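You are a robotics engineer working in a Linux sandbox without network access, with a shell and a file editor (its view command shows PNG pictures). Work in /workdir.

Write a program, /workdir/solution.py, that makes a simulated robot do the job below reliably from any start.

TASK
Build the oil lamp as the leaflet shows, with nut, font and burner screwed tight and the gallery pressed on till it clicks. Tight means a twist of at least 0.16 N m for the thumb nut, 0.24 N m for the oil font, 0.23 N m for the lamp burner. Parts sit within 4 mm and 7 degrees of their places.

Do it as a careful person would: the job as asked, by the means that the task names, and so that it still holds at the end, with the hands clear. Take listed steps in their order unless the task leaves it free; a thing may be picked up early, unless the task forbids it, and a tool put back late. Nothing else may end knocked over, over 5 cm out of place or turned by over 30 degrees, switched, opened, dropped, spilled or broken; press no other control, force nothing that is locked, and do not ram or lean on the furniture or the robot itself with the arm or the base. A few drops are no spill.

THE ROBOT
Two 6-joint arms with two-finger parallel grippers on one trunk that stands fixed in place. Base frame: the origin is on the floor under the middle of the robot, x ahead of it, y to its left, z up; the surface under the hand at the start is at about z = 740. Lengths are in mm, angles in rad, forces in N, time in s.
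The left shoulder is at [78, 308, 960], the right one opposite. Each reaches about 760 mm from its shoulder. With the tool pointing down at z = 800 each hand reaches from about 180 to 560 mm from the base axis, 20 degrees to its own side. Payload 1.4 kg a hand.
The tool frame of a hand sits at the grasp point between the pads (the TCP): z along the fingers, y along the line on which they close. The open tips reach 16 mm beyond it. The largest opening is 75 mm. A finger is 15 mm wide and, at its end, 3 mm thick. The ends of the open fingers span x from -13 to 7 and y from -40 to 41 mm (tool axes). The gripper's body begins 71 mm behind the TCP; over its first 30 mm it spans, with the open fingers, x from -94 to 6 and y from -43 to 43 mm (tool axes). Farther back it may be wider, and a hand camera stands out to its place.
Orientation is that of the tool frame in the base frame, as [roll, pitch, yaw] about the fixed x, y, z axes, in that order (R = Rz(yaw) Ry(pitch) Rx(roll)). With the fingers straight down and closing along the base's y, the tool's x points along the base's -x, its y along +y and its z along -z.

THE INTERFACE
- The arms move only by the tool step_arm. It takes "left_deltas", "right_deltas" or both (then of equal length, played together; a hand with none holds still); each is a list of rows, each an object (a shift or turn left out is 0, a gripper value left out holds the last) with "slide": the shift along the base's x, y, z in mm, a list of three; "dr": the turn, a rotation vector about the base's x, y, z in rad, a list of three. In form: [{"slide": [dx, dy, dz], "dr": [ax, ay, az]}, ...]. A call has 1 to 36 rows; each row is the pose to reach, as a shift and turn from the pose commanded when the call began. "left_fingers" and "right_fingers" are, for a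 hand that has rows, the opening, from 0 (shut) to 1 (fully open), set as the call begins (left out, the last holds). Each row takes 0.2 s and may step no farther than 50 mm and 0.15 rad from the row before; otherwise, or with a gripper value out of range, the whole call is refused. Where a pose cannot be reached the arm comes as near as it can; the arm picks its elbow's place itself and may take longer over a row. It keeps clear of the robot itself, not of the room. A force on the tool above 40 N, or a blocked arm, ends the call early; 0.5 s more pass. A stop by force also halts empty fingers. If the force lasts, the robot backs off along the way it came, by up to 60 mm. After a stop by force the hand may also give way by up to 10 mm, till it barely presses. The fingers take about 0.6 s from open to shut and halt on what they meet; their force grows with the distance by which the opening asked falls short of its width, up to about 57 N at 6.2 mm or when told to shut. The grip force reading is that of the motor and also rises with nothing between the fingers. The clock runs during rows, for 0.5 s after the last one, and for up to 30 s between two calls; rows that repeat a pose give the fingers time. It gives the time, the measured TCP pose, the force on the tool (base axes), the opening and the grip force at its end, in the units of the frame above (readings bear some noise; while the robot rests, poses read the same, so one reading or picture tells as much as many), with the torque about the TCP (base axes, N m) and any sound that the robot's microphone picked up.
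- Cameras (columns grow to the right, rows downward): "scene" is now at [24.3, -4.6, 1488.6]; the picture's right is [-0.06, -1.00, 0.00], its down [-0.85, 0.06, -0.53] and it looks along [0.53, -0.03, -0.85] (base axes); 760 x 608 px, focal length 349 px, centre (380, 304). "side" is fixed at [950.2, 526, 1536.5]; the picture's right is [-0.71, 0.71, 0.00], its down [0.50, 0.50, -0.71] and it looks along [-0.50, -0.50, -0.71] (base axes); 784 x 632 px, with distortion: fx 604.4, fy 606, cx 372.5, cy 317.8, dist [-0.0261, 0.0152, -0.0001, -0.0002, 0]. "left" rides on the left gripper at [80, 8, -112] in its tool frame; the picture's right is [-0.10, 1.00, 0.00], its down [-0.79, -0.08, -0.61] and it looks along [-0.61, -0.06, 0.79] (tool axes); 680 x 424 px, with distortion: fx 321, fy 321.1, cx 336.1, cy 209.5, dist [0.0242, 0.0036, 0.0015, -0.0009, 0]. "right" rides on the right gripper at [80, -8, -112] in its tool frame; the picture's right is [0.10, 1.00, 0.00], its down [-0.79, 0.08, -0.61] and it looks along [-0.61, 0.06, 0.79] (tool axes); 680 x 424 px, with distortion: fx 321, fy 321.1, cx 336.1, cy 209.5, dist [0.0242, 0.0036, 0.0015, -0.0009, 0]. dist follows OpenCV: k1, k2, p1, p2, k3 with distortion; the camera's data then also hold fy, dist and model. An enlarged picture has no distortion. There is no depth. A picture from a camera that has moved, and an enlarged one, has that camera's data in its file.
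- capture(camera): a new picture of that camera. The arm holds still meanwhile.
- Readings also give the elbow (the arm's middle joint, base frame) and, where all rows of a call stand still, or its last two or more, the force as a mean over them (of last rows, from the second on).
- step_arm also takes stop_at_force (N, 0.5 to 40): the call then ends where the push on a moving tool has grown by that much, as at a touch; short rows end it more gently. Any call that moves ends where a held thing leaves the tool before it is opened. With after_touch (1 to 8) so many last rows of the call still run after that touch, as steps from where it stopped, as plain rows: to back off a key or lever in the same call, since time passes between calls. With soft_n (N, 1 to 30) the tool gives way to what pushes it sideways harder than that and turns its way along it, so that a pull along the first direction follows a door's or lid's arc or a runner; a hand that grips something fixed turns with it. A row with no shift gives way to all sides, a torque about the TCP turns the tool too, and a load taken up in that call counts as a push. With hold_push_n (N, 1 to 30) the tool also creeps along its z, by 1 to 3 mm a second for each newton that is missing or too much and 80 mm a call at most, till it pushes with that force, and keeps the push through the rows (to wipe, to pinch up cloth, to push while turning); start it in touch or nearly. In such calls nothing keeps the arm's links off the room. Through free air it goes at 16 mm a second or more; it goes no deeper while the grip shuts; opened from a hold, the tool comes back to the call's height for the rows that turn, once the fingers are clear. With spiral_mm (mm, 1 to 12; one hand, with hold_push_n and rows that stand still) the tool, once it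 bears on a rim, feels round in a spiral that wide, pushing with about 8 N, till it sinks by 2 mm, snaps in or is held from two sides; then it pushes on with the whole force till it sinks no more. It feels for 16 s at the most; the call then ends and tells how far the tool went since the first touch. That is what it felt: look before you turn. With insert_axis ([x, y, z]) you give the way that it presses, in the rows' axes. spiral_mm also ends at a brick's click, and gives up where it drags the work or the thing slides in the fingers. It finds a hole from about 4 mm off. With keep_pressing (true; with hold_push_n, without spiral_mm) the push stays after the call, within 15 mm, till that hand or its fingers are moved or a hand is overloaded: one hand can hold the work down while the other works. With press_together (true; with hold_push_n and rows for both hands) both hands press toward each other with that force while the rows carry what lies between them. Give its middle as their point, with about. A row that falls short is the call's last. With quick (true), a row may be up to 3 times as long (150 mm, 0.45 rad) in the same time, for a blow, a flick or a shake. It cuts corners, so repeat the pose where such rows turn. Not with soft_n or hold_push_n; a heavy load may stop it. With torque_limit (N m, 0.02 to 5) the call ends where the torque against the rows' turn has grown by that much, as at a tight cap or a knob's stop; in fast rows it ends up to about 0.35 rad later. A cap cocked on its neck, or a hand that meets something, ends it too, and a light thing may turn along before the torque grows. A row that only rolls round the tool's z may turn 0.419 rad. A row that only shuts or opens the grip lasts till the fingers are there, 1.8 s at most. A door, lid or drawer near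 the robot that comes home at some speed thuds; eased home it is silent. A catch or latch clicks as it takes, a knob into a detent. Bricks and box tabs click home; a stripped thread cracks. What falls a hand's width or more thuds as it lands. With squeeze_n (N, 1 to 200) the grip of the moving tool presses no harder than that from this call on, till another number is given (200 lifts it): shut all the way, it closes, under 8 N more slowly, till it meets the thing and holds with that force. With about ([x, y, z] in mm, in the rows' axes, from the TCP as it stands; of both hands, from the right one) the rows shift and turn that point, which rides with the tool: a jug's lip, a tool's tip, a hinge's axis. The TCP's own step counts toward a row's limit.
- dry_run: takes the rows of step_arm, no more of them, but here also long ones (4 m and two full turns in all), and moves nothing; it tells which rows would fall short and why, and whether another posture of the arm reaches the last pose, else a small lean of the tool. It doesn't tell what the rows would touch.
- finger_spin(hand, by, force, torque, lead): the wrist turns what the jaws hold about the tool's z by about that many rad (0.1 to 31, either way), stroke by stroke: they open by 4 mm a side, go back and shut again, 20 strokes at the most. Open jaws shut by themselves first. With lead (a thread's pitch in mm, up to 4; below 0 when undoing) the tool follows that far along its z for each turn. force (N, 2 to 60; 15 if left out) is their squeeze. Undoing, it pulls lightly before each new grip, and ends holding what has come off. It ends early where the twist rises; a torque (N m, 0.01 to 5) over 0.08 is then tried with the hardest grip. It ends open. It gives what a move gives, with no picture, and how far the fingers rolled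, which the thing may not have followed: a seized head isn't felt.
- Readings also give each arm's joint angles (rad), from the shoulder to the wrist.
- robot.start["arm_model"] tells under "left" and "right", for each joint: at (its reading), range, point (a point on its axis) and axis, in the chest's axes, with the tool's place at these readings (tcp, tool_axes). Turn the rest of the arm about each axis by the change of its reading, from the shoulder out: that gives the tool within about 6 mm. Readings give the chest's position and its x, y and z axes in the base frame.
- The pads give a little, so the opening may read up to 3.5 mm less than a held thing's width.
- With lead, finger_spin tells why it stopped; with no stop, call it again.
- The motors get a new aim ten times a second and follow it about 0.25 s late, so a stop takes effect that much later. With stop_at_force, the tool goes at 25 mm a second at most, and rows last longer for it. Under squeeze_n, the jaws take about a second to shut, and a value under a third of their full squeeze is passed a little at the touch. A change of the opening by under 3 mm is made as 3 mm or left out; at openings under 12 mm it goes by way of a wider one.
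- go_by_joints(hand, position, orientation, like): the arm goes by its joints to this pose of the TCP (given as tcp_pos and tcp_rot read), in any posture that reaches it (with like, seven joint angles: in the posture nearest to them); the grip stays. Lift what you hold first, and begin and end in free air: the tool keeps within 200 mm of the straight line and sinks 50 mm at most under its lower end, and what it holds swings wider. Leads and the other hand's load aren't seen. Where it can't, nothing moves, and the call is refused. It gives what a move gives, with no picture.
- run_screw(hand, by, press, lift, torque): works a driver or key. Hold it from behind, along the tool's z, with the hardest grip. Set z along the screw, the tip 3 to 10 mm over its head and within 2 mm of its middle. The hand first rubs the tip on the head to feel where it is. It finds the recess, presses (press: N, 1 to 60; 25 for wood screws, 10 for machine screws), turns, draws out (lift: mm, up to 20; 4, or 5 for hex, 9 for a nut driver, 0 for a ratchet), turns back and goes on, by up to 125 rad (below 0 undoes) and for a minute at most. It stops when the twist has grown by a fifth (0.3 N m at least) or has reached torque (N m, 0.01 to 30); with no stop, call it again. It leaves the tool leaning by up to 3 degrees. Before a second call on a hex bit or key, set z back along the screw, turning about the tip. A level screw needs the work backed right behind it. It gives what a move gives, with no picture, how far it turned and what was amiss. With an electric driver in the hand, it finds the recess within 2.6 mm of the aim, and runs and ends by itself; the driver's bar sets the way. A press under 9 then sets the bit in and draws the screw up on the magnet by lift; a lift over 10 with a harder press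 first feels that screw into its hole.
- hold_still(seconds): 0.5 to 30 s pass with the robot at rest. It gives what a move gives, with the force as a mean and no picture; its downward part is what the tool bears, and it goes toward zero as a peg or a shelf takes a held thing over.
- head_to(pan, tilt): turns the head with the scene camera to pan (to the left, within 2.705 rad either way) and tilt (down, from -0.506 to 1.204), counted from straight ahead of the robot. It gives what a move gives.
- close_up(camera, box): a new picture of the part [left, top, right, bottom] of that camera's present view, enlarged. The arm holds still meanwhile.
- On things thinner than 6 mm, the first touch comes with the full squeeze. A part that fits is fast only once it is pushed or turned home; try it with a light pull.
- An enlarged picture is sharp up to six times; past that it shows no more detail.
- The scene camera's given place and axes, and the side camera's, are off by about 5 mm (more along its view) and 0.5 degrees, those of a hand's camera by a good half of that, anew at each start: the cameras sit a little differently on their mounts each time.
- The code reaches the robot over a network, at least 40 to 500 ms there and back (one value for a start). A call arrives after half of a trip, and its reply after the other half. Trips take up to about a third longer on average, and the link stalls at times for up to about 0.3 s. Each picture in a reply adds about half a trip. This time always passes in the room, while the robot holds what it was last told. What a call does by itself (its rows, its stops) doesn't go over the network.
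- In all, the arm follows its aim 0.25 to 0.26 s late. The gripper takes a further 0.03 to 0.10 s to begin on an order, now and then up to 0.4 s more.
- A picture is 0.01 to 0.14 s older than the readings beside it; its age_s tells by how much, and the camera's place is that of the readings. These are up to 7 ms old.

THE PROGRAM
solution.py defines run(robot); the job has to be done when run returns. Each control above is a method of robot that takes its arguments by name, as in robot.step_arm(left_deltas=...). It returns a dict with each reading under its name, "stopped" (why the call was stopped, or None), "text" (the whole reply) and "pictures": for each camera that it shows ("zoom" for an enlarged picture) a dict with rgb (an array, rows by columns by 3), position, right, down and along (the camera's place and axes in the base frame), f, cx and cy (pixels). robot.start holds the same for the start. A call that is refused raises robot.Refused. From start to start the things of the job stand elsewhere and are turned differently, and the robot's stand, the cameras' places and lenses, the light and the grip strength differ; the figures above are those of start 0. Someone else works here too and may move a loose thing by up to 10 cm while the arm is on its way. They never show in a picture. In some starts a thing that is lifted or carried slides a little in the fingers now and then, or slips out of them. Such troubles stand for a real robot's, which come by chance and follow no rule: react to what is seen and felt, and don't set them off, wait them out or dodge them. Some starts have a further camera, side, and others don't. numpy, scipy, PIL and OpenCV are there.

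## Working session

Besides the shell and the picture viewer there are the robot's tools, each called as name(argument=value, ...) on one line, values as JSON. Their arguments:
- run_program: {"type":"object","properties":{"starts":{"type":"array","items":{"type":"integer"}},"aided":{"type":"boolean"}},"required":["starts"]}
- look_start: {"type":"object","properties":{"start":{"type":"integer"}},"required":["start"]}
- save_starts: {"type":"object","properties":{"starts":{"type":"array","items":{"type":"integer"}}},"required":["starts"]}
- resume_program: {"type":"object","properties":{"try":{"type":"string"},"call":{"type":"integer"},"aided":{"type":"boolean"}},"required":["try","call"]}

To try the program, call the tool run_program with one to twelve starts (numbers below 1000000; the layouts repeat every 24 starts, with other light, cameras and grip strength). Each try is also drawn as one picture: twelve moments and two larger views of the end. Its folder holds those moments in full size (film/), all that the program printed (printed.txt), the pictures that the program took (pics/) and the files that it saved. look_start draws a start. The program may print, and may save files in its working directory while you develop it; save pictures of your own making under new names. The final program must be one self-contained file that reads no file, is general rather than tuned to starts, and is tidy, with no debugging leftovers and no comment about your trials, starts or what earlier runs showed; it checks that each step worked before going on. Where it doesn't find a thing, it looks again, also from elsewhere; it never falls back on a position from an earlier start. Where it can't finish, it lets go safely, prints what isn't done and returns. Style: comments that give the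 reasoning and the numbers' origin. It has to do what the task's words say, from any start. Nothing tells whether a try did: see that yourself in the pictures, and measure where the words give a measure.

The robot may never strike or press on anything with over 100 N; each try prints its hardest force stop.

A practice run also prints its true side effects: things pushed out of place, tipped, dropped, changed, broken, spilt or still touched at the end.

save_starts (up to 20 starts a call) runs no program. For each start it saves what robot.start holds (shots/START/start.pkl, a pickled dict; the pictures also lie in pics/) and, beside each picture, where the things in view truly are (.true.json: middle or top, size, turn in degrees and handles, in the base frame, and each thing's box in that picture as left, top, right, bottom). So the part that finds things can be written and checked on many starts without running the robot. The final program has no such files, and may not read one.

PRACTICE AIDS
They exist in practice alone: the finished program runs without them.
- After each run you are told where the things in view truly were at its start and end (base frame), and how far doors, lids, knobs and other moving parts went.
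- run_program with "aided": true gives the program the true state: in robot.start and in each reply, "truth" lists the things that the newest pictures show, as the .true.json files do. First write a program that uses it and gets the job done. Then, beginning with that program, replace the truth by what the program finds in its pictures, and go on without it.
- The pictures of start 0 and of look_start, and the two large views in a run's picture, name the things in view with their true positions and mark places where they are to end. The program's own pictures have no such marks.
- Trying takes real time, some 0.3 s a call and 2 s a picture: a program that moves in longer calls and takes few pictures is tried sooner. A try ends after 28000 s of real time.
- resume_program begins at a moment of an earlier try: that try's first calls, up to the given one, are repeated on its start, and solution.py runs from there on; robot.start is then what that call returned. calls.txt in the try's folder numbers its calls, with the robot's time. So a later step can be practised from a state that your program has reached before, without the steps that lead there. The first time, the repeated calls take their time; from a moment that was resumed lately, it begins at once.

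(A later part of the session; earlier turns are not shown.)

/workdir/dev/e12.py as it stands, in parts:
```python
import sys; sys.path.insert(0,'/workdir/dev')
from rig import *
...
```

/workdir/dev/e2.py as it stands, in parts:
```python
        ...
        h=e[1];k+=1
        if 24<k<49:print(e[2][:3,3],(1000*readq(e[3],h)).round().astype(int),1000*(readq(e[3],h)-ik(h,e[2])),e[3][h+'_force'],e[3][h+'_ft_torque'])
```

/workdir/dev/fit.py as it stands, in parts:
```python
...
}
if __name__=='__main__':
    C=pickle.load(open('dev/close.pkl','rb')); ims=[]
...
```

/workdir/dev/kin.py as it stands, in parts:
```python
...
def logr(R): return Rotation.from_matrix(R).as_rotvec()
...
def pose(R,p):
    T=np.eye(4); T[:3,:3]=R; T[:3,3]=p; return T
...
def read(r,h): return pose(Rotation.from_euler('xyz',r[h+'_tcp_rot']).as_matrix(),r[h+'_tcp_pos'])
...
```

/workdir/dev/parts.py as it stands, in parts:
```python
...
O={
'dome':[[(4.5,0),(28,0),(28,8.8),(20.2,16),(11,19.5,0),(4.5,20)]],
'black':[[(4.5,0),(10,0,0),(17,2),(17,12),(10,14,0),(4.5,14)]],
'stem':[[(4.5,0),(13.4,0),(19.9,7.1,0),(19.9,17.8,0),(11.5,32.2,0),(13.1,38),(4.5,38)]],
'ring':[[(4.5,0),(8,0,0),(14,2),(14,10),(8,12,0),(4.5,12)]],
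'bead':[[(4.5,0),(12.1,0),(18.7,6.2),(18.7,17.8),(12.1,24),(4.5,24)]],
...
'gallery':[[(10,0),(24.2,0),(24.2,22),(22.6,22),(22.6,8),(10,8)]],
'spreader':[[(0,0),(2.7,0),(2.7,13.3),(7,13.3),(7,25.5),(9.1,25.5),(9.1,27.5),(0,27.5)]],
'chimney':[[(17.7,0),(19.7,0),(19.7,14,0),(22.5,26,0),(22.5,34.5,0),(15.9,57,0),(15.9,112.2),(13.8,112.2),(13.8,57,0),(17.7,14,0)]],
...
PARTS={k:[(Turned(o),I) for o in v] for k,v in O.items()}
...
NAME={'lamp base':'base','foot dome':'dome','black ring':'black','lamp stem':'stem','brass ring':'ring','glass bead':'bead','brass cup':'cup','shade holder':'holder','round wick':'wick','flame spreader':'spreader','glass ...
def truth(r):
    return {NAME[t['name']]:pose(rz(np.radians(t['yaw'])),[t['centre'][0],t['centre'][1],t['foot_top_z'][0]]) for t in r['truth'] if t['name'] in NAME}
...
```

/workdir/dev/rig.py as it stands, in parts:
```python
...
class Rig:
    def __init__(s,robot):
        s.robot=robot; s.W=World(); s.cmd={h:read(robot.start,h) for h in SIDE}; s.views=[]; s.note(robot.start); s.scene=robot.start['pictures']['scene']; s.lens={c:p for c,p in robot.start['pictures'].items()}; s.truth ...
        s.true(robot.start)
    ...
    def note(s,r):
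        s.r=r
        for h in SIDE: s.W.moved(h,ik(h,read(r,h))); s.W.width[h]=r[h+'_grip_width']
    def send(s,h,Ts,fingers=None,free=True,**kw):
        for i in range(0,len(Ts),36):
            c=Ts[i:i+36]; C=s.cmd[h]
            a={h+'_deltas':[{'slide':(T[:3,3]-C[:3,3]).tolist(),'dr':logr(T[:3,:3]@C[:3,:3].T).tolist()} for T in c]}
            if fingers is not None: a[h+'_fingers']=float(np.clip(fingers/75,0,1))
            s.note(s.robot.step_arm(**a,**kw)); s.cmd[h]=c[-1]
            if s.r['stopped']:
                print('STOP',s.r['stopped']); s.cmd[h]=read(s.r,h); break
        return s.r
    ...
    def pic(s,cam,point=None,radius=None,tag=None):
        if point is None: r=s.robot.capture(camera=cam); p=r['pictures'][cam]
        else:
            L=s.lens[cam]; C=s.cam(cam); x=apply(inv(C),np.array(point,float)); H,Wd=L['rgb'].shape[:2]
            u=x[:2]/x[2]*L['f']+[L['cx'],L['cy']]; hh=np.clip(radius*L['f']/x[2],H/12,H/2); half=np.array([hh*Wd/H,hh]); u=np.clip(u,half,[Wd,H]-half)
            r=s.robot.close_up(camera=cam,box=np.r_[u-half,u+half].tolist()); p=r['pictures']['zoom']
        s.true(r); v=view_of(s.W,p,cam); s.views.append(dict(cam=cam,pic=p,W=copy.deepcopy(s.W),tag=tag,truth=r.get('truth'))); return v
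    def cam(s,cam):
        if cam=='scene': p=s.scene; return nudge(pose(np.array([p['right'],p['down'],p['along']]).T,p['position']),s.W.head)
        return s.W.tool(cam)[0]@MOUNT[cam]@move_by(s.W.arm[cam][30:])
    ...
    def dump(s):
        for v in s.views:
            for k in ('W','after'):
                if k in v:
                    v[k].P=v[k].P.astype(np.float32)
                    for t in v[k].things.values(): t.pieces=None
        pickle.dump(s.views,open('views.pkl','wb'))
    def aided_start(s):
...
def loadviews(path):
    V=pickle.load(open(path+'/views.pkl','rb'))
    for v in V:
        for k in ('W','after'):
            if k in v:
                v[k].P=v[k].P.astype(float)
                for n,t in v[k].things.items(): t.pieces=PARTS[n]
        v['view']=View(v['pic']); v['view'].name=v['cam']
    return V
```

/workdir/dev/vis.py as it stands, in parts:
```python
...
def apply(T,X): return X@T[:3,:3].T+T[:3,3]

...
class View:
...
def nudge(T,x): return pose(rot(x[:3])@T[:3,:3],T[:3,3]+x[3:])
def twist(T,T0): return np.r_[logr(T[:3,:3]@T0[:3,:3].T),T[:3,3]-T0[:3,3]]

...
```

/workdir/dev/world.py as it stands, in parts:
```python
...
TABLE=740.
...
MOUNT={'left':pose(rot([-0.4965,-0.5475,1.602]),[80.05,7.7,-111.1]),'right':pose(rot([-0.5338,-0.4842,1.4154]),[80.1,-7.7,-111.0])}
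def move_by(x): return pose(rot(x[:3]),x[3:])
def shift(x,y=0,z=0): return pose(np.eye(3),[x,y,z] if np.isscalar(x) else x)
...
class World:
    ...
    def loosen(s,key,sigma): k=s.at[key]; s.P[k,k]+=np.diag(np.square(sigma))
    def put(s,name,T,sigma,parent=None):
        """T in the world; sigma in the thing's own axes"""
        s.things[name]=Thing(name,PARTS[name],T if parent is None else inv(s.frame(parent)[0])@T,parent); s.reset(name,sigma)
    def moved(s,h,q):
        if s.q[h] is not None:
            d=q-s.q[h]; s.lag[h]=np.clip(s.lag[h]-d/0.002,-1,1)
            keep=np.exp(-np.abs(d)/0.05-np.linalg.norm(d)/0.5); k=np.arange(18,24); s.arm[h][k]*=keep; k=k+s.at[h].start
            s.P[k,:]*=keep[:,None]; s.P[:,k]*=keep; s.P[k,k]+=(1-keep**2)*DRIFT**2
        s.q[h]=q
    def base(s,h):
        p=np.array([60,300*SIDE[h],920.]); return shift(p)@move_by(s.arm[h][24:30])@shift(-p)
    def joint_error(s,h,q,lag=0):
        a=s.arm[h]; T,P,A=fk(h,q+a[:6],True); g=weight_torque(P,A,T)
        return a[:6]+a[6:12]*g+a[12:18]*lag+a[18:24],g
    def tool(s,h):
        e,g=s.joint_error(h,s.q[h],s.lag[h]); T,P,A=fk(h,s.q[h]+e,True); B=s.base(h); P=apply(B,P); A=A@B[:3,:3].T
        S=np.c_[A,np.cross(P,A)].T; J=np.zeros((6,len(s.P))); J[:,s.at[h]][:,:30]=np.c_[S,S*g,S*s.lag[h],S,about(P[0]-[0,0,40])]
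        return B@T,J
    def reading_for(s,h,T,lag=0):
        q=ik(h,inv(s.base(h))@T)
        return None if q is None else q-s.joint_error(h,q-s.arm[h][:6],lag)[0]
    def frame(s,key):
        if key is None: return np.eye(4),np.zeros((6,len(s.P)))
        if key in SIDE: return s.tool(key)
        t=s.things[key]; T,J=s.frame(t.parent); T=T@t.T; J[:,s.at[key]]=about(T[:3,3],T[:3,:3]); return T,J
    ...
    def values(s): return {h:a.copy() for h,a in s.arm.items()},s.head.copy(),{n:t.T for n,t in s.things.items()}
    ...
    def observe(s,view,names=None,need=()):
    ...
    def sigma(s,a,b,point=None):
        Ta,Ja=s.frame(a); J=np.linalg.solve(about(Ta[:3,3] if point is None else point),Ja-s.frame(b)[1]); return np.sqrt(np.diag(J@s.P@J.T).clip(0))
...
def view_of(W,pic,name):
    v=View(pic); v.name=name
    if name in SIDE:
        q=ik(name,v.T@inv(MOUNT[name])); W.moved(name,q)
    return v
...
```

```bash
cd /workdir; export OPENBLAS_NUM_THREADS=1; head -c 1500 runs/006_start1/calls.txt; echo; cat start0/pics/000_left.json | head -c 900; echo; cat > dev/plan.py <<'E'
from world import *
def between(A,B,t): return pose(rot(t*logr(B[:3,:3]@A[:3,:3].T))@A[:3,:3],A[:3,3]+t*(B[:3,3]-A[:3,3]))
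def lean(az,tilt): return rz(az)@ry(np.pi-tilt)
def heading(h,p): return np.arctan2(p[1]-300*SIDE[h],p[0]-60)
def up(dz): return shift(0,0,dz)
def finger_balls():
    out=[]
    for z in (14.2,9,4,-2,-9,-17,-26,-36,-47,-58):
        r=np.interp(z,[-62,-18,16],[25,11,3.5])/2; back=np.interp(z,[-50,-40,-30,-18,0,16],[-90,-60,-45,-30,-15,-5])
        out+=[(x,r,z,r) for x in np.linspace(back+r,7-r,int((7-back)/max(5,1.7*r))+1)]
    return np.array(out)
FINGER_BALLS=finger_balls()
BODY_BALLS=np.array([(x,y,-84,15) for x in np.linspace(-81,-7,6) for y in np.linspace(-30,30,5)]+[(-44,0,z,34) for z in(-115,-140,-166)]+[(x,0,-105-0.17*x,11) for x in range(0,80,15)])
def hand_balls(h,width):
    f=FINGER_BALLS+[0,width/2,0,0]
    return np.vstack([f,f*[1,-1,1,1],BODY_BALLS,np.r_[MOUNT[h][:3,3]+[7,0,-10],20]])
def arm_balls(h,q):
    P=fk(h,q,True)[1]
    return np.array([np.r_[P[i]+t*(P[i+1]-P[i]),40] for i,ts in((1,(0,.25,.5,.75)),(2,(0,.2,.4,.6,.8)),(3,(0,.5))) for t in ts])
def slices(outline):
    p=np.array([v[:2] for v in outline],float); p=(p+np.linspace(0,1,20)[:,None,None]*(np.roll(p,-1,0)-p)).reshape(-1,2)
    z=np.linspace(p[:,1].min(),p[:,1].max(),int(np.ptp(p[:,1])/7)+2)
    return [(0,0,(a+b)/2,p[(p[:,1]>a-1e-6)&(p[:,1]<b+1e-6),0].max(),(b-a)/2) for a,b in zip(z,z[1:])]
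SOLID={n:np.array(slices(o[0])) for n,o in O.items()}
SOLID['holder']=np.array(slices(O['holder'][0])+[(58*np.cos(a),58*np.sin(a),20.5,6,5.5) for a in np.arange(40)*np.pi/20])
SOLID['base']=np.array([(x,y,10,23,10) for x in(-49,-16,16,49) for y in(-49,-16,16,49)]+[(0,0,94,4,74)])
def drums(name,T):
    """upright cylinders (x,y,z,radius,half height) that enclose a thing at T"""
    d=SOLID[name]; c=abs(T[2,2]); s=np.sqrt(max(0,1-c*c))
    return np.c_[apply(T,d[:,:3]),d[:,3]+d[:,4]*s,d[:,4]*c+d[:,3]*s]
def load_balls(name,T):
    out=[]
    for x,y,z,r,hh in SOLID[name]:
        k=min(r,5); a=np.arange(n:=int(2*np.pi*(r-k)/14)+1)*2*np.pi/n
        out+=[np.c_[x+(r-k)*np.cos(a),y+(r-k)*np.sin(a),np.full(n,zz),np.full(n,k)] for zz in (np.linspace(z-hh+k,z+hh-k,int(hh/5)+1) if hh>k else [z])]
    b=np.vstack(out); return np.c_[apply(T,b[:,:3]),b[:,3]]
def moved_balls(T,b): return np.c_[apply(T,b[:,:3]),b[:,3]]
def gap(balls,D,table=True):
    lo,hi=(balls[:,:3]-balls[:,3:]).min(0)-30,(balls[:,:3]+balls[:,3:]).max(0)+30; best=lo[2]+30-TABLE if table else 30.
    e=D[:,[3,3,4]]; D=D[((D[:,:3]+e>lo)&(D[:,:3]-e<hi)).all(1)]
    if not len(D): return min(best,30.)
    dr=np.hypot(balls[:,:1]-D[:,0],balls[:,1:2]-D[:,1])-D[:,3]; dz=np.abs(balls[:,2:3]-D[:,2])-D[:,4]
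    d=np.hypot(np.maximum(dr,0),np.maximum(dz,0))+np.minimum(np.maximum(dr,dz),0)-balls[:,3:]
    return min(best,d.min(),30.)
# grip height on the part, half width there, place in the fingers (tool z), squeeze
GRIP={'dome':(7.5,28,10.5,20),'black':(7.5,17,10.5,15),'stem':(13,20,7,15),'ring':(7.5,14,10.5,15),'bead':(12,18.7,8,15),'cup':(10,25,10,15),'nut':(7.5,14,10.5,15),
 'font':(62,13.5,8,30),'holder':(8.5,21.2,10.5,25),'burner':(31,6,7,25),'wick':(16,9.1,9,8),'gallery':(14,24.2,8,15),'spreader':(25,9.1,9,10),'chimney':(96,15.9,3,12),'shade':(70,29.1,8,25),'crown':(13.5,29.8,9,12),'base':(135,4,0,200)}
SEAT={'dome':20,'black':40,'stem':54,'ring':92,'bead':104,'cup':128,'nut':142.1,'font':154.1,'holder':204.1,'burner':216,'wick':232,'gallery':232,'spreader':244,'chimney':240,'shade':221.8,'crown':290.8}
ORDER=list(SEAT)
def grasp(name,T,az,tilt):
    z,r,deep,_=GRIP[name]; R=lean(az,tilt); return pose(R,apply(T,np.array([0,0,z]))-R@[1,0,deep])
class Space:
    """what one arm has to keep clear of"""
    def __init__(s,W,h,skip=(),extra=()):
        s.W,s.h=W,h; other=[o for o in SIDE if o!=h][0]; D=[drums(n,W.frame(n)[0]) for n in W.things if n not in skip and W.things[n].parent!=h]+list(extra)
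        b=np.vstack([moved_balls(W.tool(other)[0],hand_balls(other,W.width[other])[::4]),moved_balls(W.tool(other)[0],BODY_BALLS[::2]),arm_balls(other,W.q[other])])
        s.D=np.vstack(D+[np.c_[b[:,:3],b[:,3]+15,b[:,3]+15]]); s.base=W.base(h); s.err=W.joint_error(h,W.q[h])[0]
    def room_q(s,q,balls,table=True):
        q=q+s.err; return min(gap(moved_balls(s.base@fk(s.h,q),balls),s.D,table),gap(moved_balls(s.base,arm_balls(s.h,q)),s.D))
    def joints(s,T):
        q=ik(s.h,inv(s.base)@T); return None if q is None else q-s.err
    def room(s,Ts,balls,margin=0.05):
        qs=[s.joints(T) for T in Ts]
        if not all(ok(q,margin) for q in qs): return -99
        low=np.inf
        for q in qs:
            low=min(low,s.room_q(q,balls,False),moved_balls(s.base@fk(s.h,q+s.err),balls[-1:])[0,2]-balls[-1,3]-TABLE+3)
            if low<0: break
        return low
    def free(s,a,b,balls,margin,ends):
        n=int(np.abs((b-a)*[650,550,450,280,200,130]).sum()/16)+2
        for t in sorted(np.linspace(0,1,n),key=lambda t:(t*7.3)%1):
            q=a+t*(b-a); need=min([margin]+[g-1+0.1*np.abs((q-e)*[650,550,450,280,200,130]).sum() for e,g in ends])
            if s.room_q(q,balls)<need: return False
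        return True
    def route(s,a,b,balls,margin=18):
        ends=[(q,s.room_q(q,balls)) for q in(a,b)]; seen={}
        def escapes(q):
            T=fk(s.h,q); out=[q]; back=np.array([-np.cos(q[0]),-np.sin(q[0]),0])
            for dz,dr in((40,0),(90,0),(150,0),(60,60),(130,70),(200,90),(0,90),(40,150),(140,170),(260,160),(200,260)):
                for t in(0,.3,.6):
                    v=ik(s.h,pose(rot(np.cross(back,[0,0,-1])*t)@T[:3,:3],T[:3,3]+[0,0,dz]+dr*back))
                    if ok(v): out.append(v); break
            return out
        A,B=escapes(a),escapes(b); length=lambda p,q:np.linalg.norm((p-q)*[500,400,300,200,150,80])+30*(p is not q)
        def edge(p,q):
            k=(id(p),id(q))
            if k not in seen: seen[k]=p is q or s.free(p,q,balls,margin,ends)
            return seen[k]
        for p,q in sorted([(p,q) for p in A for q in B],key=lambda x:length(a,x[0])+length(*x)+length(x[1],b)):
            if edge(a,p) and edge(q,b) and edge(p,q): return [v for v,w in zip((p,q,b),(a,p,q)) if v is not w]
E
cat > dev/act.py <<'E'
from plan import *
import pickle,copy,time
class Trouble(Exception): pass
class Rig:
    def __init__(s,robot):
        s.robot=robot; s.W=World(); s.cmd={h:read(robot.start,h) for h in SIDE}; s.views=[]; s.log=[]; s.calls=0; s.lens={c:{k:v for k,v in p.items() if k!='rgb'}|{'size':np.array(p['rgb'].shape[1::-1])} for c,p in robot.start['pictures'].items()}; s.truth={}
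        for h in SIDE: MOUNT[h]=inv(s.cmd[h])@View(robot.start['pictures'][h]).T
        s.mount=dict(MOUNT); s.extra=[]; s.lag={h:np.array([5,4,4,5,6,6])*1e-3 for h in SIDE}; s.bias={h:np.zeros(6) for h in SIDE}
        s.note(robot.start); s.true(robot.start)
    def call(s,what,**kw):
        s.calls+=1; r=getattr(s.robot,what)(**kw); s.true(r)
        if 'left_tcp_pos' in r: s.note(r)
        return r
    def true(s,r):
        for t in r.get('truth',[]): s.truth[NAME.get(t['name'],t['name'])]=t
    def note(s,r):
        s.r={k:v for k,v in r.items() if k!='pictures'}
        for h in SIDE: s.W.moved(h,ik(h,read(r,h))); s.W.width[h]=r[h+'_grip_width']
    def send(s,h,Ts,fingers=None,**kw):
        for i in range(0,len(Ts),36):
            c=Ts[i:i+36]; C=s.cmd[h]; q0=s.W.q[h]
            a={h+'_deltas':[{'slide':(T[:3,3]-C[:3,3]).tolist(),'dr':logr(T[:3,:3]@C[:3,:3].T).tolist()} for T in c]}
            if fingers is not None: a[h+'_fingers']=float(np.clip(fingers/75,0,1))
            r=s.call('step_arm',**a,**kw); s.cmd[h]=c[-1]
            s.log.append(dict(h=h,n=s.calls,t=r['time_s'],before=q0,cmd=[ik(h,T) for T in [C]+c],q=s.W.q[h],F=r[h+'_force'],M=r[h+'_ft_torque'],w=r[h+'_grip_width'],g=r[h+'_grasp_force'],kw=kw,text=r['text']))
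            if r['stopped']:
                print('STOP',s.calls,r['stopped']); s.cmd[h]=read(r,h); break
        return s.r
    def sweep(s,h,path,v=44,w=0.135,**kw):
        a=ik(h,s.cmd[h]); rows=[]
        for b in path:
            n=1
            while True:
                t=np.arange(n+1)/n; t=(t+3*t*t-2*t**3)/2; Ts=[fk(h,a+(b-a)*k) for k in t]
                if all(np.linalg.norm(A[:3,3]-B[:3,3])<v and np.trace(A[:3,:3]@B[:3,:3].T)>1+2*np.cos(w) for A,B in zip(Ts,Ts[1:])): break
                n+=1+n//8
            rows+=Ts[1:]; a=b
        return s.send(h,rows,**kw)
    def held(s,h): return [n for n,t in s.W.things.items() if t.parent==h]
    def balls(s,h,width=None):
        return np.vstack([load_balls(n,s.W.things[n].T) for n in s.held(h)]+[hand_balls(h,max(width or 0,s.W.width[h]))])
    def space(s,h,skip=()): return Space(s.W,h,skip,s.extra)
    def travel(s,h,goal,fingers=None,**kw):
        q=goal if goal.ndim==1 else s.W.reading_for(h,goal)
        path=s.space(h).route(s.W.q[h],q,s.balls(h,fingers))
        if not path: raise Trouble('no way')
        return s.sweep(h,path,fingers=fingers,**kw)
    def aim(s,h,q,now):
        return q+s.bias[h]+s.lag[h]*np.clip((q-now)/0.0008,-1,1)
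    def glide(s,h,T,v=15,w=0.08,**kw):
        A=fk(h,s.W.q[h]); goal=s.W.reading_for(h,T,s.W.lag[h]); B=fk(h,goal); x=twist(B,A); n=max(1,int(np.ceil(max(np.linalg.norm(x[3:])/v,np.linalg.norm(x[:3])/w))))
        qs=[ik(h,between(A,B,t)) for t in np.arange(n+1)/n]
        r=s.send(h,[fk(h,s.aim(h,b,a)) for a,b in zip(qs,qs[1:])],**kw); s.log[-1]['goal']=goal
        return r
    def settle(s,h,T,point=np.zeros(3),tol=0.4,tries=4):
        for k in range(tries):
            e=apply(T,point)-apply(s.W.tool(h)[0],point)
            if np.linalg.norm(e*[1,1,0.6])<tol: break
            s.glide(h,T); d=s.log[-1]['goal']-s.W.q[h]; s.bias[h]=np.clip(s.bias[h]+0.5*d,-0.02,0.02)
        return apply(T,point)-apply(s.W.tool(h)[0],point)
    def cam(s,cam):
        if cam=='scene': p=s.lens[cam]; return nudge(pose(np.array([p['right'],p['down'],p['along']]).T,p['position']),s.W.head)
        return s.W.tool(cam)[0]@MOUNT[cam]@move_by(s.W.arm[cam][30:])
    def pic(s,cam,point=None,radius=None,tag=None):
        if point is None: p=s.call('capture',camera=cam)['pictures'][cam]
        else:
            L=s.lens[cam]; x=apply(inv(s.cam(cam)),np.array(point,float)); size=L['size']
            u=x[:2]/x[2]*L['f']+[L['cx'],L['cy']]; half=size*np.clip(radius*L['f']/x[2]/size[1],1/12,1/2); u=np.clip(u,half,size-half)
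            p=s.call('close_up',camera=cam,box=np.r_[u-half,u+half].tolist())['pictures']['zoom']
        v=view_of(s.W,p,cam); s.views.append(dict(cam=cam,n=s.calls,pic=p,W=light(s.W),tag=tag,truth=dict(s.truth))); return v
    def look(s,cam,point=None,radius=None,names=None,tag=None,**kw):
        v=s.pic(cam,point,radius,tag); r=s.W.observe(v,names,**kw); s.views[-1]['after']=light(s.W); s.views[-1]['sup']=r; return r
    def park(s,h,free=True):
        q=np.array([0.9*SIDE[h],-0.1,1.8,1.3,0,0]); s.travel(h,q) if free else s.sweep(h,[q])
    def dump(s):
        for v in s.views: v['pic']={k:x for k,x in v['pic'].items() if k!='rgb'}
        pickle.dump((s.views,s.log,s.mount),open('views.pkl','wb'))
    def checkpoint(s,name):
        d={k:v for k,v in s.__dict__.items() if k not in('robot','views','log')}; d['W']=light(s.W,float); pickle.dump(d,open(f'cp_{name}.pkl','wb')); print(f'[{name} call {s.calls} t {s.r["time_s"]:.0f}]')
    def restore(s,path):
        s.__dict__.update(pickle.load(open(path,'rb'))); heavy(s.W); MOUNT.update(s.mount)
    def aided_start(s):
        for h in SIDE: s.park(h,False)
        s.pic('scene')
        for n,T in truth({'truth':s.truth.values()}).items(): s.W.put(n,T,[0,0,0.01*(n=='base'),.3,.3,0])
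    def calibrate(s,h,count=8):
        rng=np.random.default_rng(2); n=0; P=np.array([s.W.frame(k)[0][:3,3] for k in s.W.things])
        while n<count:
            p=np.array([rng.uniform(280,560),SIDE[h]*rng.uniform(-20,430)+40,rng.uniform(955,1030)])
            T=pose(lean(heading(h,p),rng.uniform(-0.1,0.6))@rx(rng.uniform(-.4,.4))@rz(rng.uniform(-1.9,1.9)),p); q=ik(h,T)
            if not ok(q,0.08): continue
            x=apply(inv(T@MOUNT[h]),P)
            if ((np.abs(x[:,0])<0.95*x[:,2])&(x[:,1]>-0.6*x[:,2])&(x[:,1]<-0.05*x[:,2])).sum()<3: continue
            q0=ik(h,s.cmd[h])
            if min(fk(h,q0+(q-q0)*t)[2,3] for t in np.linspace(0,1,10))<945: continue
            s.sweep(h,[q]); s.look(h,tag='cal'); n+=1
def light(W,kind=np.float32):
    c=copy.copy(W); c.P=W.P.astype(kind); c.things={n:copy.copy(t) for n,t in W.things.items()}
    for t in c.things.values(): t.pieces=None
    for k in('arm','q','lag','width','at'): setattr(c,k,copy.deepcopy(getattr(W,k)))
    return c
def heavy(W):
    W.P=W.P.astype(float)
    for n,t in W.things.items(): t.pieces=PARTS[n]
    return W
def loadrun(path):
    import glob; from PIL import Image
    V,log,mount=pickle.load(open(path+'/views.pkl','rb')); MOUNT.update(mount); files=[f for f in sorted(glob.glob(path+'/pics/*.png'),key=lambda f:int(f.split('/')[-1].split('_')[0])) if not f.split('/')[-1].startswith('000')]
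    assert len(files)==len(V),(len(files),len(V))
    for v,f in zip(V,files): v['file']=f
    return V,log
def openview(v):
    from PIL import Image
    for k in('W','after'):
        if k in v: heavy(v[k])
    w=View(v['pic']|{'rgb':np.array(Image.open(v['file']).convert('RGB'))}); w.name=v['cam']; return w
E
```

```text
1 3.2 s step_arm
2 5.9 s step_arm
3 6.0 s capture
4 6.2 s capture
5 6.5 s close_up
6 6.8 s close_up
7 7.0 s close_up
8 7.2 s close_up
9 7.4 s close_up
10 7.6 s close_up
11 7.8 s close_up
12 8.0 s close_up
13 8.2 s close_up
14 8.5 s close_up
15 8.7 s close_up
16 8.9 s close_up
17 9.1 s close_up
18 9.3 s close_up
19 9.5 s close_up
20 9.8 s close_up
21 13.5 s step_arm
22 13.6 s capture
23 16.6 s step_arm
24 16.7 s capture
25 19.1 s step_arm
26 19.2 s capture
27 21.8 s step_arm
28 21.9 s capture
29 25.3 s step_arm
30 25.4 s capture
31 27.1 s step_arm
32 27.2 s capture
33 32.6 s step_arm
34 32.7 s capture
35 36.9 s step_arm
36 36.9 s capture
37 39.1 s step_arm
38 40.4 s hold_still
39 41.7 s hold_still
40 41.8 s close_up
41 42.8 s step_arm
42 46.2 s step_arm
43 47.5 s hold_still
44 48.8 s hold_still
45 48.9 s close_up
46 50.2 s step_arm
47 53.4 s step_arm
48 54.7 s hold_still
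49 56.0 s hold_still
50 56.1 s close_up
51 57.3 s step_arm
52 58.6 s hold_still
53 59.9 s hold_still
54 60.0 s close_up
55 61.2 s step_arm
56 64.6 s step_arm
57 65.8 s hold_still
58 67.2 s hold_still
59 67.2 s close_up
60 68.2 s step_arm
61 71.4 s step_arm
62 72.7 s hold_still
63 74.0 s hold_still
64 74.1 s close_up
65 75.3 s step_arm
66 76.6 s hold_still
67 77.8 s hold_still
68 78.0 s close_up
69 79.3 s step_arm
70 82.7 s step_arm
71 84.0 s hold_still
72 85.3 s hold_still
73 85.4 s close_up
74 87.0 s step_arm
75 90.2 s step_arm
76 91.5 s hold_still
77 92.8 s hold_still
78 92.9 s close_up
79 94.1 s step_arm
80
{"position": [205.4, 434.2, 1072.7], "right": [0.0956, 0.9953, 0.0193], "down": [0.788, -0.0875, 0.6094], "along": [0.6082, -0.0432, -0.7926], "f": 321.0, "cx": 336.1, "cy": 209.5, "fy": 321.1, "dist": [0.0242, 0.0036, 0.0015, -0.0009, 0], "model": "radial", "age_s": 0.041}
```

```bash
cd /workdir; export OPENBLAS_NUM_THREADS=1; cat > dev/job.py <<'E'
from act import *
TILTS=np.arange(0,66,4)*DEG
def opening(name): return min(75,2*GRIP[name][1]+16)
def best_side(S,name,T,tilt,heights,balls,spread=1.6):
    h0=heading(S.h,T[:3,3]); best=(-99,0,0)
    for d in sorted(np.arange(-spread,spread+.01,0.2),key=abs):
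        if 6-2*abs(d)<best[0]: break
        Gp=grasp(name,T,h0+d,tilt); g=S.room([up(z)@Gp for z in heights],balls)
        if g>0.5: best=max(best,(min(g,6)-2*abs(d),h0+d,g))
    return best
def seat(G,name): return G.W.frame('base')[0]@up(SEAT[name])
def lamp_top(G,name):
    i=ORDER.index(name); return max([168]+[SEAT[n]+PARTS[n][0][0].height for n in ORDER[:i] if n!='holder'])
def plan_fit(G,name,arms=SIDE):
    W=G.W; T=W.frame(name)[0]; L=seat(G,name); rise=lamp_top(G,name)-SEAT[name]+12; options=[]
    for h in arms:
        S=G.space(h); balls=hand_balls(h,opening(name))
        for tilt in TILTS:
            a=best_side(S,name,T,tilt,(0,45,20),balls)
            if a[0]<-50: continue
            for drop in (range(0,80,6) if name in ORDER[:4] else [0]):
                b=best_side(S,name,up(drop)@L,tilt,(0,rise-drop,(rise-drop)/2),balls,0.8)
                if b[0]>-50: options.append((a[0]+b[0]-0.08*drop-0.1*abs(tilt/DEG-26),h,tilt,a[1],b[1],drop,a[2],b[2])); break
    return max(options) if options else None
def err(G,name):
    t=G.truth.get(name); T=G.W.frame(name)[0]; hh=max(sh.height for sh,P in PARTS[name])
    return None if t is None else (np.round(apply(T,np.array([0,0,hh/2]))-t['centre'],1),round(np.degrees(np.arccos(min(1,T[2,2]))),1),t['tilt'])
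def pick(G,h,name,az,tilt):
    W=G.W; aim=lambda:grasp(name,W.frame(name)[0],az,tilt); z,r,deep,force=GRIP[name]; tip=np.array([1,0,deep])
    G.travel(h,up(45)@aim(),fingers=opening(name),squeeze_n=200); a=G.look(h,tag='pre '+name)
    G.glide(h,up(10)@aim()); b=G.look(h,W.frame(name)[0][:3,3]+[0,0,z],60,tag='near '+name)
    e=G.settle(h,aim(),tip,0.8)
    G.send(h,[G.cmd[h]]*3,fingers=0,squeeze_n=force); w=G.r[h+'_grip_width']
    T=W.frame(name)[0]; Hd=W.tool(h)[0]; off=apply(inv(Hd),apply(T,np.array([0,0,z]))); T=shift(-off[1]*Hd[:3,1])@T
    W.put(name,T,[.05,.05,0.01*(name=='base'),1.5,1.5,1.5],h); before=W.things[name].T
    G.glide(h,up(35)@W.tool(h)[0]); c=G.look(h,W.tool(h)[0][:3,3],60,tag='held '+name); d=twist(W.things[name].T,before)
    print(f'pick {name} {h} tilt {tilt/DEG:.0f} sup {a.get(name,0):.2f} {b.get(name,0):.2f} {c.get(name,0):.2f} e {e} w {w} {G.r[h+"_grip_width"]} F {G.r[h+"_grasp_force"]} moved {d[:3]/DEG} {d[3:]}')
def carry_pose(G,h,name,T,az):
    """tool pose that puts the held thing at T with the hand leaning toward az"""
    H=T@inv(G.W.things[name].T); now=np.arctan2(-H[0,1],H[1,1]); return T@pose(rz(az-now),0)@inv(T)@H
def offset(G,name):
    X=inv(G.W.frame('base')[0])@G.W.frame(name)[0]; return np.round(X[:3,3],1),np.round(X[:2,2]/DEG,1)
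def fit_on(G,h,name,az,drop):
    W=G.W; top=lamp_top(G,name); at=lambda z:carry_pose(G,h,name,W.frame('base')[0]@up(z),az); foot=lambda:W.things[name].T[:3,3]
    G.travel(h,at(top+14)); G.look(h,tag='over '+name)
    G.glide(h,at(top+3)); a=G.look(h,apply(W.frame('base')[0],np.array([0,0,top-20])),80,tag='align '+name)
    e=G.settle(h,at(top+1),foot()); print(' aligned',e,{k:round(v,2) for k,v in a.items()},'sig',W.sigma(name,'base')[3:])
    for z in (top-6,top-16):
        G.glide(h,at(z),v=3); print(' ',z,*offset(G,name),G.r[h+'_force'])
    W.loosen(name,[.05,.05,0,1,1,2]); W.loosen('base',[.005,.005,.005,1,1,.3]); G.look(h,tag='in '+name); print('  seen',*offset(G,name))
    G.glide(h,at(SEAT[name]+drop+1),v=8); print('  low',*offset(G,name),G.r[h+'_force'])
    W.loosen(name,[.05,.05,0,1,1,2]); W.loosen('base',[.005,.005,.005,1,1,.3]); G.look(h,tag='low '+name); print('  seen',*offset(G,name))
    G.send(h,[G.cmd[h]]*2,fingers=opening(name),squeeze_n=200); print('  ',[l for l in G.r['text'].split('\n') if 'sound' in l.lower()])
    W.put(name,seat(G,name),[.02,.02,0,.4,.4,1],'base')
    G.glide(h,at_clear(G,h,top),v=25); a=G.look(h,tag='done '+name); print('  done',*offset(G,name),round(a.get(name,0),2),err(G,name),err(G,'base'))
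def at_clear(G,h,top):
    T=G.W.tool(h)[0]; return shift(-45*T[:3,2]+[0,0,10])@T
E
cat > solution.py <<'E'
import os; os.environ['OPENBLAS_NUM_THREADS']='1'
import sys; sys.path.insert(0,'/workdir/dev')
from job import *
def run(robot):
    G=Rig(robot); W=G.W; st=int(os.getcwd().split('start')[-1]); G.aided_start()
    try:
        if st in (1,11):
            rng=np.random.default_rng(st)
            for h in SIDE:
                for k in range(4):
                    p=np.array([rng.uniform(330,480),SIDE[h]*rng.uniform(150,350),rng.uniform(960,1020)]); q=ik(h,pose(lean(heading(h,p),rng.uniform(.4,.8)),p)); G.sweep(h,[q])
                    for i in range(14):
                        q=q+rng.choice([-1,1],6)*rng.choice([0,2,4,8,14,30],6)*1e-3; G.send(h,[fk(h,q)]*int(rng.choice([1,1,3])))
                G.park(h,False)
            print(G.r['text']); print(robot.dry_run(left_deltas=[{'slide':[0,0,0]}])['text'])
            return
        G.look('scene',tag='scene')
        for h in SIDE: G.calibrate(h,7); G.park(h)
        G.checkpoint('cal')
        for name in ORDER[:6]:
            t0=time.process_time(); p=plan_fit(G,name); print(name,p and (p[1],np.round(np.array(p[2:5])/DEG),np.round(p[5:],1)),f'cpu {time.process_time()-t0:.1f}')
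            if not p: break
            _,h,tilt,a,b,drop=p[:6]
            pick(G,h,name,a,tilt); fit_on(G,h,name,b,drop); G.park(h); G.checkpoint(name)
    finally: G.dump()
E
cat > dev/e13.py <<'E'
import sys; sys.path.insert(0,'/workdir/dev')
from job import *
import json
class Fake:
    def __init__(s,st): s.start=pickle.load(open(f'/workdir/shots/{st}/start.pkl','rb'))
def fake(st):
    G=Rig(Fake(st)); t=[]
    for c in('scene','left','right','side'):
        try: x=json.load(open(f'/workdir/shots/{st}/pics/000_{c}.true.json')); t+=x if isinstance(x,list) else x['things']
        except FileNotFoundError: pass
    for n,T in truth({'truth':t}).items(): G.W.put(n,T,[0,0,0,.3,.3,0])
    for h in SIDE: G.W.q[h]=np.array([0.9*SIDE[h],-0.1,1.8,1.3,0,0])
    return G
if __name__=='__main__':
  for st in (5,6,10):
    G=fake(st)
    for name in ORDER[:6]:
        t0=time.process_time(); p=plan_fit(G,name); print(st,name,p and (p[1],np.round(np.array(p[2:5])/DEG),np.round(p[5:],1)),f'cpu {time.process_time()-t0:.1f}')
        if p:
            h=p[1]; t0=time.process_time(); r=G.space(h).route(G.W.q[h],G.W.reading_for(h,up(45)@grasp(name,G.W.frame(name)[0],p[3],p[2])),G.balls(h)); print('  route',r and len(r),f'cpu {time.process_time()-t0:.1f}')
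        G.W.put(name,seat(G,name),[0]*6,'base')
E
python dev/e13.py
```

```text
5 dome ('left', array([ 24.,  18., -17.]), array([60. ,  8. ,  5.3])) cpu 0.7
  route 2 cpu 0.0
5 black ('right', array([48., 56., 56.]), array([12. ,  8. ,  4.4])) cpu 0.7
  route 2 cpu 0.1
5 stem ('right', array([48., 70., 56.]), array([0. , 8.1, 6.1])) cpu 0.4
  route 1 cpu 0.0
5 ring ('left', array([ 28.,  16., -17.]), array([0. , 8. , 9.2])) cpu 0.1
  route 1 cpu 0.0
5 bead ('left', array([ 28., -43., -17.]), array([ 0. ,  8. , 13.4])) cpu 0.1
  route 2 cpu 0.1
5 cup ('left', array([ 28., -64., -17.]), array([ 0. ,  8. , 15.3])) cpu 0.1
  route 2 cpu 0.1
6 dome ('left', array([ 24.,  10., -21.]), array([60. ,  8. ,  5.3])) cpu 0.7
  route 1 cpu 0.0
6 black ('right', array([48., 30., 46.]), array([12. ,  8. ,  4.4])) cpu 0.7
  route 1 cpu 0.0
6 stem ('left', array([ 48.,  21., -32.]), array([0. , 8.1, 6.1])) cpu 0.4
  route 1 cpu 0.0
6 ring ('left', array([ 28.,  -6., -21.]), array([0. , 8. , 9.2])) cpu 0.2
  route 1 cpu 0.0
6 bead ('left', array([ 28., -51., -21.]), array([ 0. ,  8. , 13.4])) cpu 0.1
  route 2 cpu 0.1
6 cup ('left', array([ 28., -38., -21.]), array([ 0. ,  8. , 15.3])) cpu 0.1
  route 1 cpu 0.0
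10 dome ('left', array([ 24.,  -3., -30.]), array([60. ,  8. ,  5.3])) cpu 1.0
  route 1 cpu 0.0
10 black ('right', array([48., 29., 54.]), array([12. ,  8. ,  4.4])) cpu 0.4
  route 1 cpu 0.0
10 stem ('right', array([48., 73., 54.]), array([0. , 8.1, 6.1])) cpu 0.4
  route 2 cpu 0.0
10 ring ('left', array([ 28.,  25., -30.]), array([0. , 8. , 9.2])) cpu 0.1
  route 1 cpu 0.0
10 bead ('right', array([28., 10., 54.]), array([ 0. ,  8. , 13.4])) cpu 0.1
  route 1 cpu 0.0
10 cup ('right', array([28., 40., 54.]), array([ 0. ,  8. , 15.3])) cpu 0.2
  route 1 cpu 0.0
```

```bash
cd /workdir; sed -i 's/-0.08\*drop/-0.04*drop/' dev/job.py
```

```text
(no output)
```

run_program(starts=[5,6,1], aided=true)

```text
start 5: the program crashed; ended at 98 s after 46 calls; force stops 0; side effects: none; picture: runs/007_start5/film.png
truly, at the start (base frame, mm): lamp base middle [394.0, 198.0, 824.0], turned 125.0 degrees; foot dome middle [289.0, 373.0, 750.0], turned -148.0 degrees; black ring middle [277.0, 23.0, 747.0], turned -145.0 degrees; lamp stem middle [251.0, 228.0, 759.0], turned -100.0 degrees; brass ring middle [388.0, 394.0, 746.0], turned 110.0 degrees; glass bead middle [353.0, 22.0, 752.0], turned -118.0 degrees; brass cup middle [243.0, -72.0, 747.0], turned -126.0 degrees; shade holder middle [547.0, -111.0, 753.0], turned 175.0 degrees; round wick middle [336.0, 577.0, 752.0], turned 78.0 degrees; flame spreader middle [449.0, -140.0, 754.0], turned -104.0 degrees; glass chimney middle [267.0, 479.0, 796.0], turned 179.0 degrees; lamp shade middle [652.0, 465.0, 778.0], turned -114.0 degrees; shade crown middle [421.0, -62.0, 749.0], turned -96.0 degrees; thumb nut middle [356.0, 508.0, 746.0], turned -43.0 degrees; oil font middle [587.0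, 188.0, 776.0], turned -54.0 degrees; lamp burner middle [334.0, -48.0, 760.0], turned -179.0 degrees
truly, at the end (base frame, mm): lamp base middle [394.0, 198.0, 824.0], turned 125.0 degrees; foot dome middle [289.0, 373.0, 750.0], turned -148.0 degrees; black ring middle [277.0, 23.0, 747.0], turned -145.0 degrees; lamp stem middle [251.0, 228.0, 759.0], turned -100.0 degrees; brass ring middle [388.0, 394.0, 746.0], turned 110.0 degrees; glass bead middle [353.0, 22.0, 752.0], turned -118.0 degrees; brass cup middle [243.0, -72.0, 747.0], turned -126.0 degrees; shade holder middle [547.0, -111.0, 753.0], turned 175.0 degrees; round wick middle [336.0, 577.0, 752.0], turned 78.0 degrees; flame spreader middle [449.0, -140.0, 754.0], turned -104.0 degrees; glass chimney middle [267.0, 479.0, 796.0], turned 179.0 degrees; lamp shade middle [652.0, 465.0, 778.0], turned -114.0 degrees; shade crown middle [421.0, -62.0, 749.0], turned -96.0 degrees; thumb nut middle [356.0, 508.0, 746.0], turned -43.0 degrees; oil font middle [587.0, 188.0, 776.0], turned -54.0 degrees; lamp burner middle [334.0, -48.0, 760.0], turned -179.0 degrees
[cal call 36 t 83]
dome ('left', array([ 24.,  18., -17.]), array([60. ,  8. ,  5.3])) cpu 0.7
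Traceback (most recent call last):
  File "solution.py", line 24, in run
    pick(G,h,name,a,tilt); fit_on(G,h,name,b,drop); G.park(h); G.checkpoint(name)
    ~~~~^^^^^^^^^^^^^^^^^
  File "/workdir/dev/job.py", line 36, in pick
    G.glide(h,up(35)@W.tool(h)[0]); c=G.look(h,W.tool(h)[0][:3,3],60,tag='held '+name); d=twist(W.things[name].T,before)
    ~~~~~~~^^^^^^^^^^^^^^^^^^^^^^^
  File "/workdir/dev/act.py", line 53, in glide
    r=s.send(h,[fk(h,s.aim(h,b,a)) for a,b in zip(qs,qs[1:])],**kw); s.log[-1]['goal']=goal
  File "/workdir/dev/act.py", line 24, in send
    r=s.call('step_arm',**a,**kw); s.cmd[h]=c[-1]
  File "/workdir/dev/act.py", line 11, in call
    s.calls+=1; r=getattr(s.robot,what)(**kw); s.true(r)
                  ~~~~~~~~~~~~~~~~~~~~~^^^^^^
Refused: row 1 steps farther than a row can; nothing moved

start 6: the program crashed; ended at 116 s after 60 calls; force stops 0; side effects: none; picture: runs/007_start6/film.png
truly, at the start (base frame, mm): lamp base middle [480.0, 140.0, 824.0], turned -90.0 degrees; foot dome middle [304.0, 341.0, 750.0], turned 59.0 degrees; black ring middle [339.0, -140.0, 747.0], turned 19.0 degrees; lamp stem middle [443.0, 444.0, 759.0], turned -33.0 degrees; brass ring middle [380.0, 265.0, 746.0], turned 159.0 degrees; glass bead middle [320.0, -22.0, 752.0], turned 5.0 degrees; brass cup middle [344.0, 78.0, 747.0], turned -165.0 degrees; shade holder middle [567.0, -172.0, 753.0], turned 147.0 degrees; round wick middle [640.0, 275.0, 752.0], turned -177.0 degrees; flame spreader middle [583.0, 335.0, 754.0], turned 75.0 degrees; glass chimney middle [309.0, 194.0, 796.0], turned 85.0 degrees; lamp shade middle [575.0, 491.0, 778.0], turned -128.0 degrees; shade crown middle [370.0, -227.0, 749.0],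 turned -3.0 degrees; thumb nut middle [320.0, 430.0, 746.0], turned -133.0 degrees; oil font middle [483.0, 338.0, 776.0], turned -84.0 degrees; lamp burner middle [619.0, 170.0, 760.0], turned 174.0 degrees
truly, at the end (base frame, mm): lamp base middle [480.0, 140.0, 824.0], turned -90.0 degrees; foot dome middle [304.0, 341.0, 750.0], turned 59.0 degrees; black ring middle [339.0, -140.0, 747.0], turned 19.0 degrees; lamp stem middle [443.0, 444.0, 759.0], turned -33.0 degrees; brass ring middle [380.0, 265.0, 746.0], turned 159.0 degrees; glass bead middle [320.0, -22.0, 752.0], turned 5.0 degrees; brass cup middle [344.0, 78.0, 747.0], turned -165.0 degrees; shade holder middle [567.0, -172.0, 753.0], turned 147.0 degrees; round wick middle [640.0, 275.0, 752.0], turned -177.0 degrees; flame spreader middle [583.0, 335.0, 754.0], turned 75.0 degrees; glass chimney middle [309.0, 194.0, 796.0], turned 85.0 degrees; lamp shade middle [575.0, 491.0, 778.0], turned -128.0 degrees; shade crown middle [370.0, -227.0, 749.0], turned -3.0 degrees; thumb nut middle [320.0, 430.0, 746.0], turned -133.0 degrees; oil font middle [483.0, 338.0, 776.0], turned -84.0 degrees; lamp burner middle [619.0, 170.0, 760.0], turned 174.0 degrees
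[cal call 34 t 80]
dome ('left', array([ 24.,  10., -21.]), array([60. ,  8. ,  5.3])) cpu 0.7
pick dome left tilt 24 sup 0.84 0.86 0.00 e [  8.75   2.27 -33.26] w 0.0 0.0 F 39.8 moved [0. 0. 0.] [0. 0. 0.]
 aligned [  0.64  -1.28 -34.33] {'base': np.float64(0.91), 'wick': np.float64(0.98), 'burner': np.float64(0.49), 'holder': np.float64(0.8)} sig [1.58 1.62 1.84]
  162 [ -0.1   2.  199.5] [-0.  -0.4] [2.1, -1.3, 1.4]
  152 [  0.7   0.9 190. ] [-0.3 -0.4] [6.7, -2.4, 2.2]
  seen [  0.1   1.4 190.5] [-0.3 -0.6]
  low [  0.1   0.6 130.3] [-0.5 -0.9] [-0.1, -0.2, 6.4]
  seen [ -0.4   0.1 131.2] [-0.6 -1.3]
   []
Traceback (most recent call last):
  File "solution.py", line 24, in run
    pick(G,h,name,a,tilt); fit_on(G,h,name,b,drop); G.park(h); G.checkpoint(name)
                           ~~~~~~^^^^^^^^^^^^^^^^^
  File "/workdir/dev/job.py", line 55, in fit_on
    G.glide(h,at_clear(G,h,top),v=25); a=G.look(h,tag='done '+name); print('  done',*offset(G,name),round(a.get(name,0),2),err(G,name),err(G,'base'))
    ~~~~~~~^^^^^^^^^^^^^^^^^^^^^^^^^^
  File "/workdir/dev/act.py", line 53, in glide
    r=s.send(h,[fk(h,s.aim(h,b,a)) for a,b in zip(qs,qs[1:])],**kw); s.log[-1]['goal']=goal
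  File "/workdir/dev/act.py", line 24, in send
    r=s.call('step_arm',**a,**kw); s.cmd[h]=c[-1]
  File "/workdir/dev/act.py", line 11, in call
    s.calls+=1; r=getattr(s.robot,what)(**kw); s.true(r)
                  ~~~~~~~~~~~~~~~~~~~~~^^^^^^
Refused: row 1 steps farther than a row can; nothing moved

start 1: the program ran to its end; ended at 134 s after 126 calls; force stops 0; side effects: none; picture: runs/007_start1/film.png
truly, at the start (base frame, mm): lamp base middle [466.0, 24.0, 824.0], turned -92.0 degrees; foot dome middle [392.0, 341.0, 750.0], turned 164.0 degrees; black ring middle [274.0, -213.0, 747.0], turned 14.0 degrees; lamp stem middle [487.0, 357.0, 759.0], turned -67.0 degrees; brass ring middle [270.0, 334.0, 746.0], turned 10.0 degrees; glass bead middle [410.0, -399.0, 752.0], turned -46.0 degrees; brass cup middle [358.0, -161.0, 747.0], turned -140.0 degrees; shade holder middle [579.0, -234.0, 753.0], turned -86.0 degrees; round wick middle [440.0, 231.0, 752.0], turned -9.0 degrees; flame spreader middle [610.0, 42.0, 754.0], turned -176.0 degrees; glass chimney middle [299.0, 63.0, 796.0], turned -67.0 degrees; lamp shade middle [694.0, 222.0, 778.0], turned 77.0 degrees; shade crown middle [451.0, -103.0, 749.0], turned -128.0 degrees; thumb nut middle [671.0, 398.0, 746.0], turned 7.0 degrees; oil font middle [440.0, 158.0, 776.0], turned 14.0 degrees; lamp burner middle [397.0, -304.0, 760.0], turned 132.0 degrees
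truly, at the end (base frame, mm): lamp base middle [466.0, 24.0, 824.0], turned -92.0 degrees; foot dome middle [392.0, 341.0, 750.0], turned 164.0 degrees; black ring middle [274.0, -213.0, 747.0], turned 14.0 degrees; lamp stem middle [487.0, 357.0, 759.0], turned -67.0 degrees; brass ring middle [270.0, 334.0, 746.0], turned 10.0 degrees; glass bead middle [410.0, -399.0, 752.0], turned -46.0 degrees; brass cup middle [358.0, -161.0, 747.0], turned -140.0 degrees; shade holder middle [579.0, -234.0, 753.0], turned -86.0 degrees; round wick middle [440.0, 231.0, 752.0], turned -9.0 degrees; flame spreader middle [610.0, 42.0, 754.0], turned -176.0 degrees; glass chimney middle [299.0, 63.0, 796.0], turned -67.0 degrees; lamp shade middle [694.0, 222.0, 778.0], turned 77.0 degrees; shade crown middle [451.0, -103.0, 749.0], turned -128.0 degrees; thumb nut middle [671.0, 398.0, 746.0], turned 7.0 degrees; oil font middle [440.0, 158.0, 776.0], turned 14.0 degrees; lamp burner middle [397.0, -304.0, 760.0], turned 132.0 degrees
time_s: 133.5
left_tcp_pos: [206.4, 484.6, 1007.5]
left_tcp_rot: [3.14, 0.138, -2.242]
left_force: [0.8, 0.1, 0.2]
left_ft_torque: [0.03, 0.03, -0.02]
left_grip_width: 75.0
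left_grasp_force: 0.0
left_joint angles: [-0.899, -0.093, 0.0, 1.791, 1.306, 1.573, -0.002]
left_elbow: [56.8, 296.0, 1223.1]
right_tcp_pos: [206.2, -484.3, 1004.5]
right_tcp_rot: [3.141, 0.139, 2.246]
right_force: [1.4, -0.7, -0.1]
right_ft_torque: [-0.04, -0.04, -0.02]
right_grip_width: 75.0
right_grasp_force: 0.0
right_joint angles: [-0.899, -0.098, 0.0, 1.806, 1.293, 1.571, -0.003]
right_elbow: [56.9, -296.1, 1223.0]
right joints allow a turn about the tool's z of: [2.094, -2.094]
chest position: [0.0, 0.1, 959.9]
chest axes: [[1.0, 0.0, 0.0], [0.0, 1.0, 0.0], [0.0, 0.0, 1.0]]
head pan, tilt: [-0.035, 1.047]
every row is in reach
```

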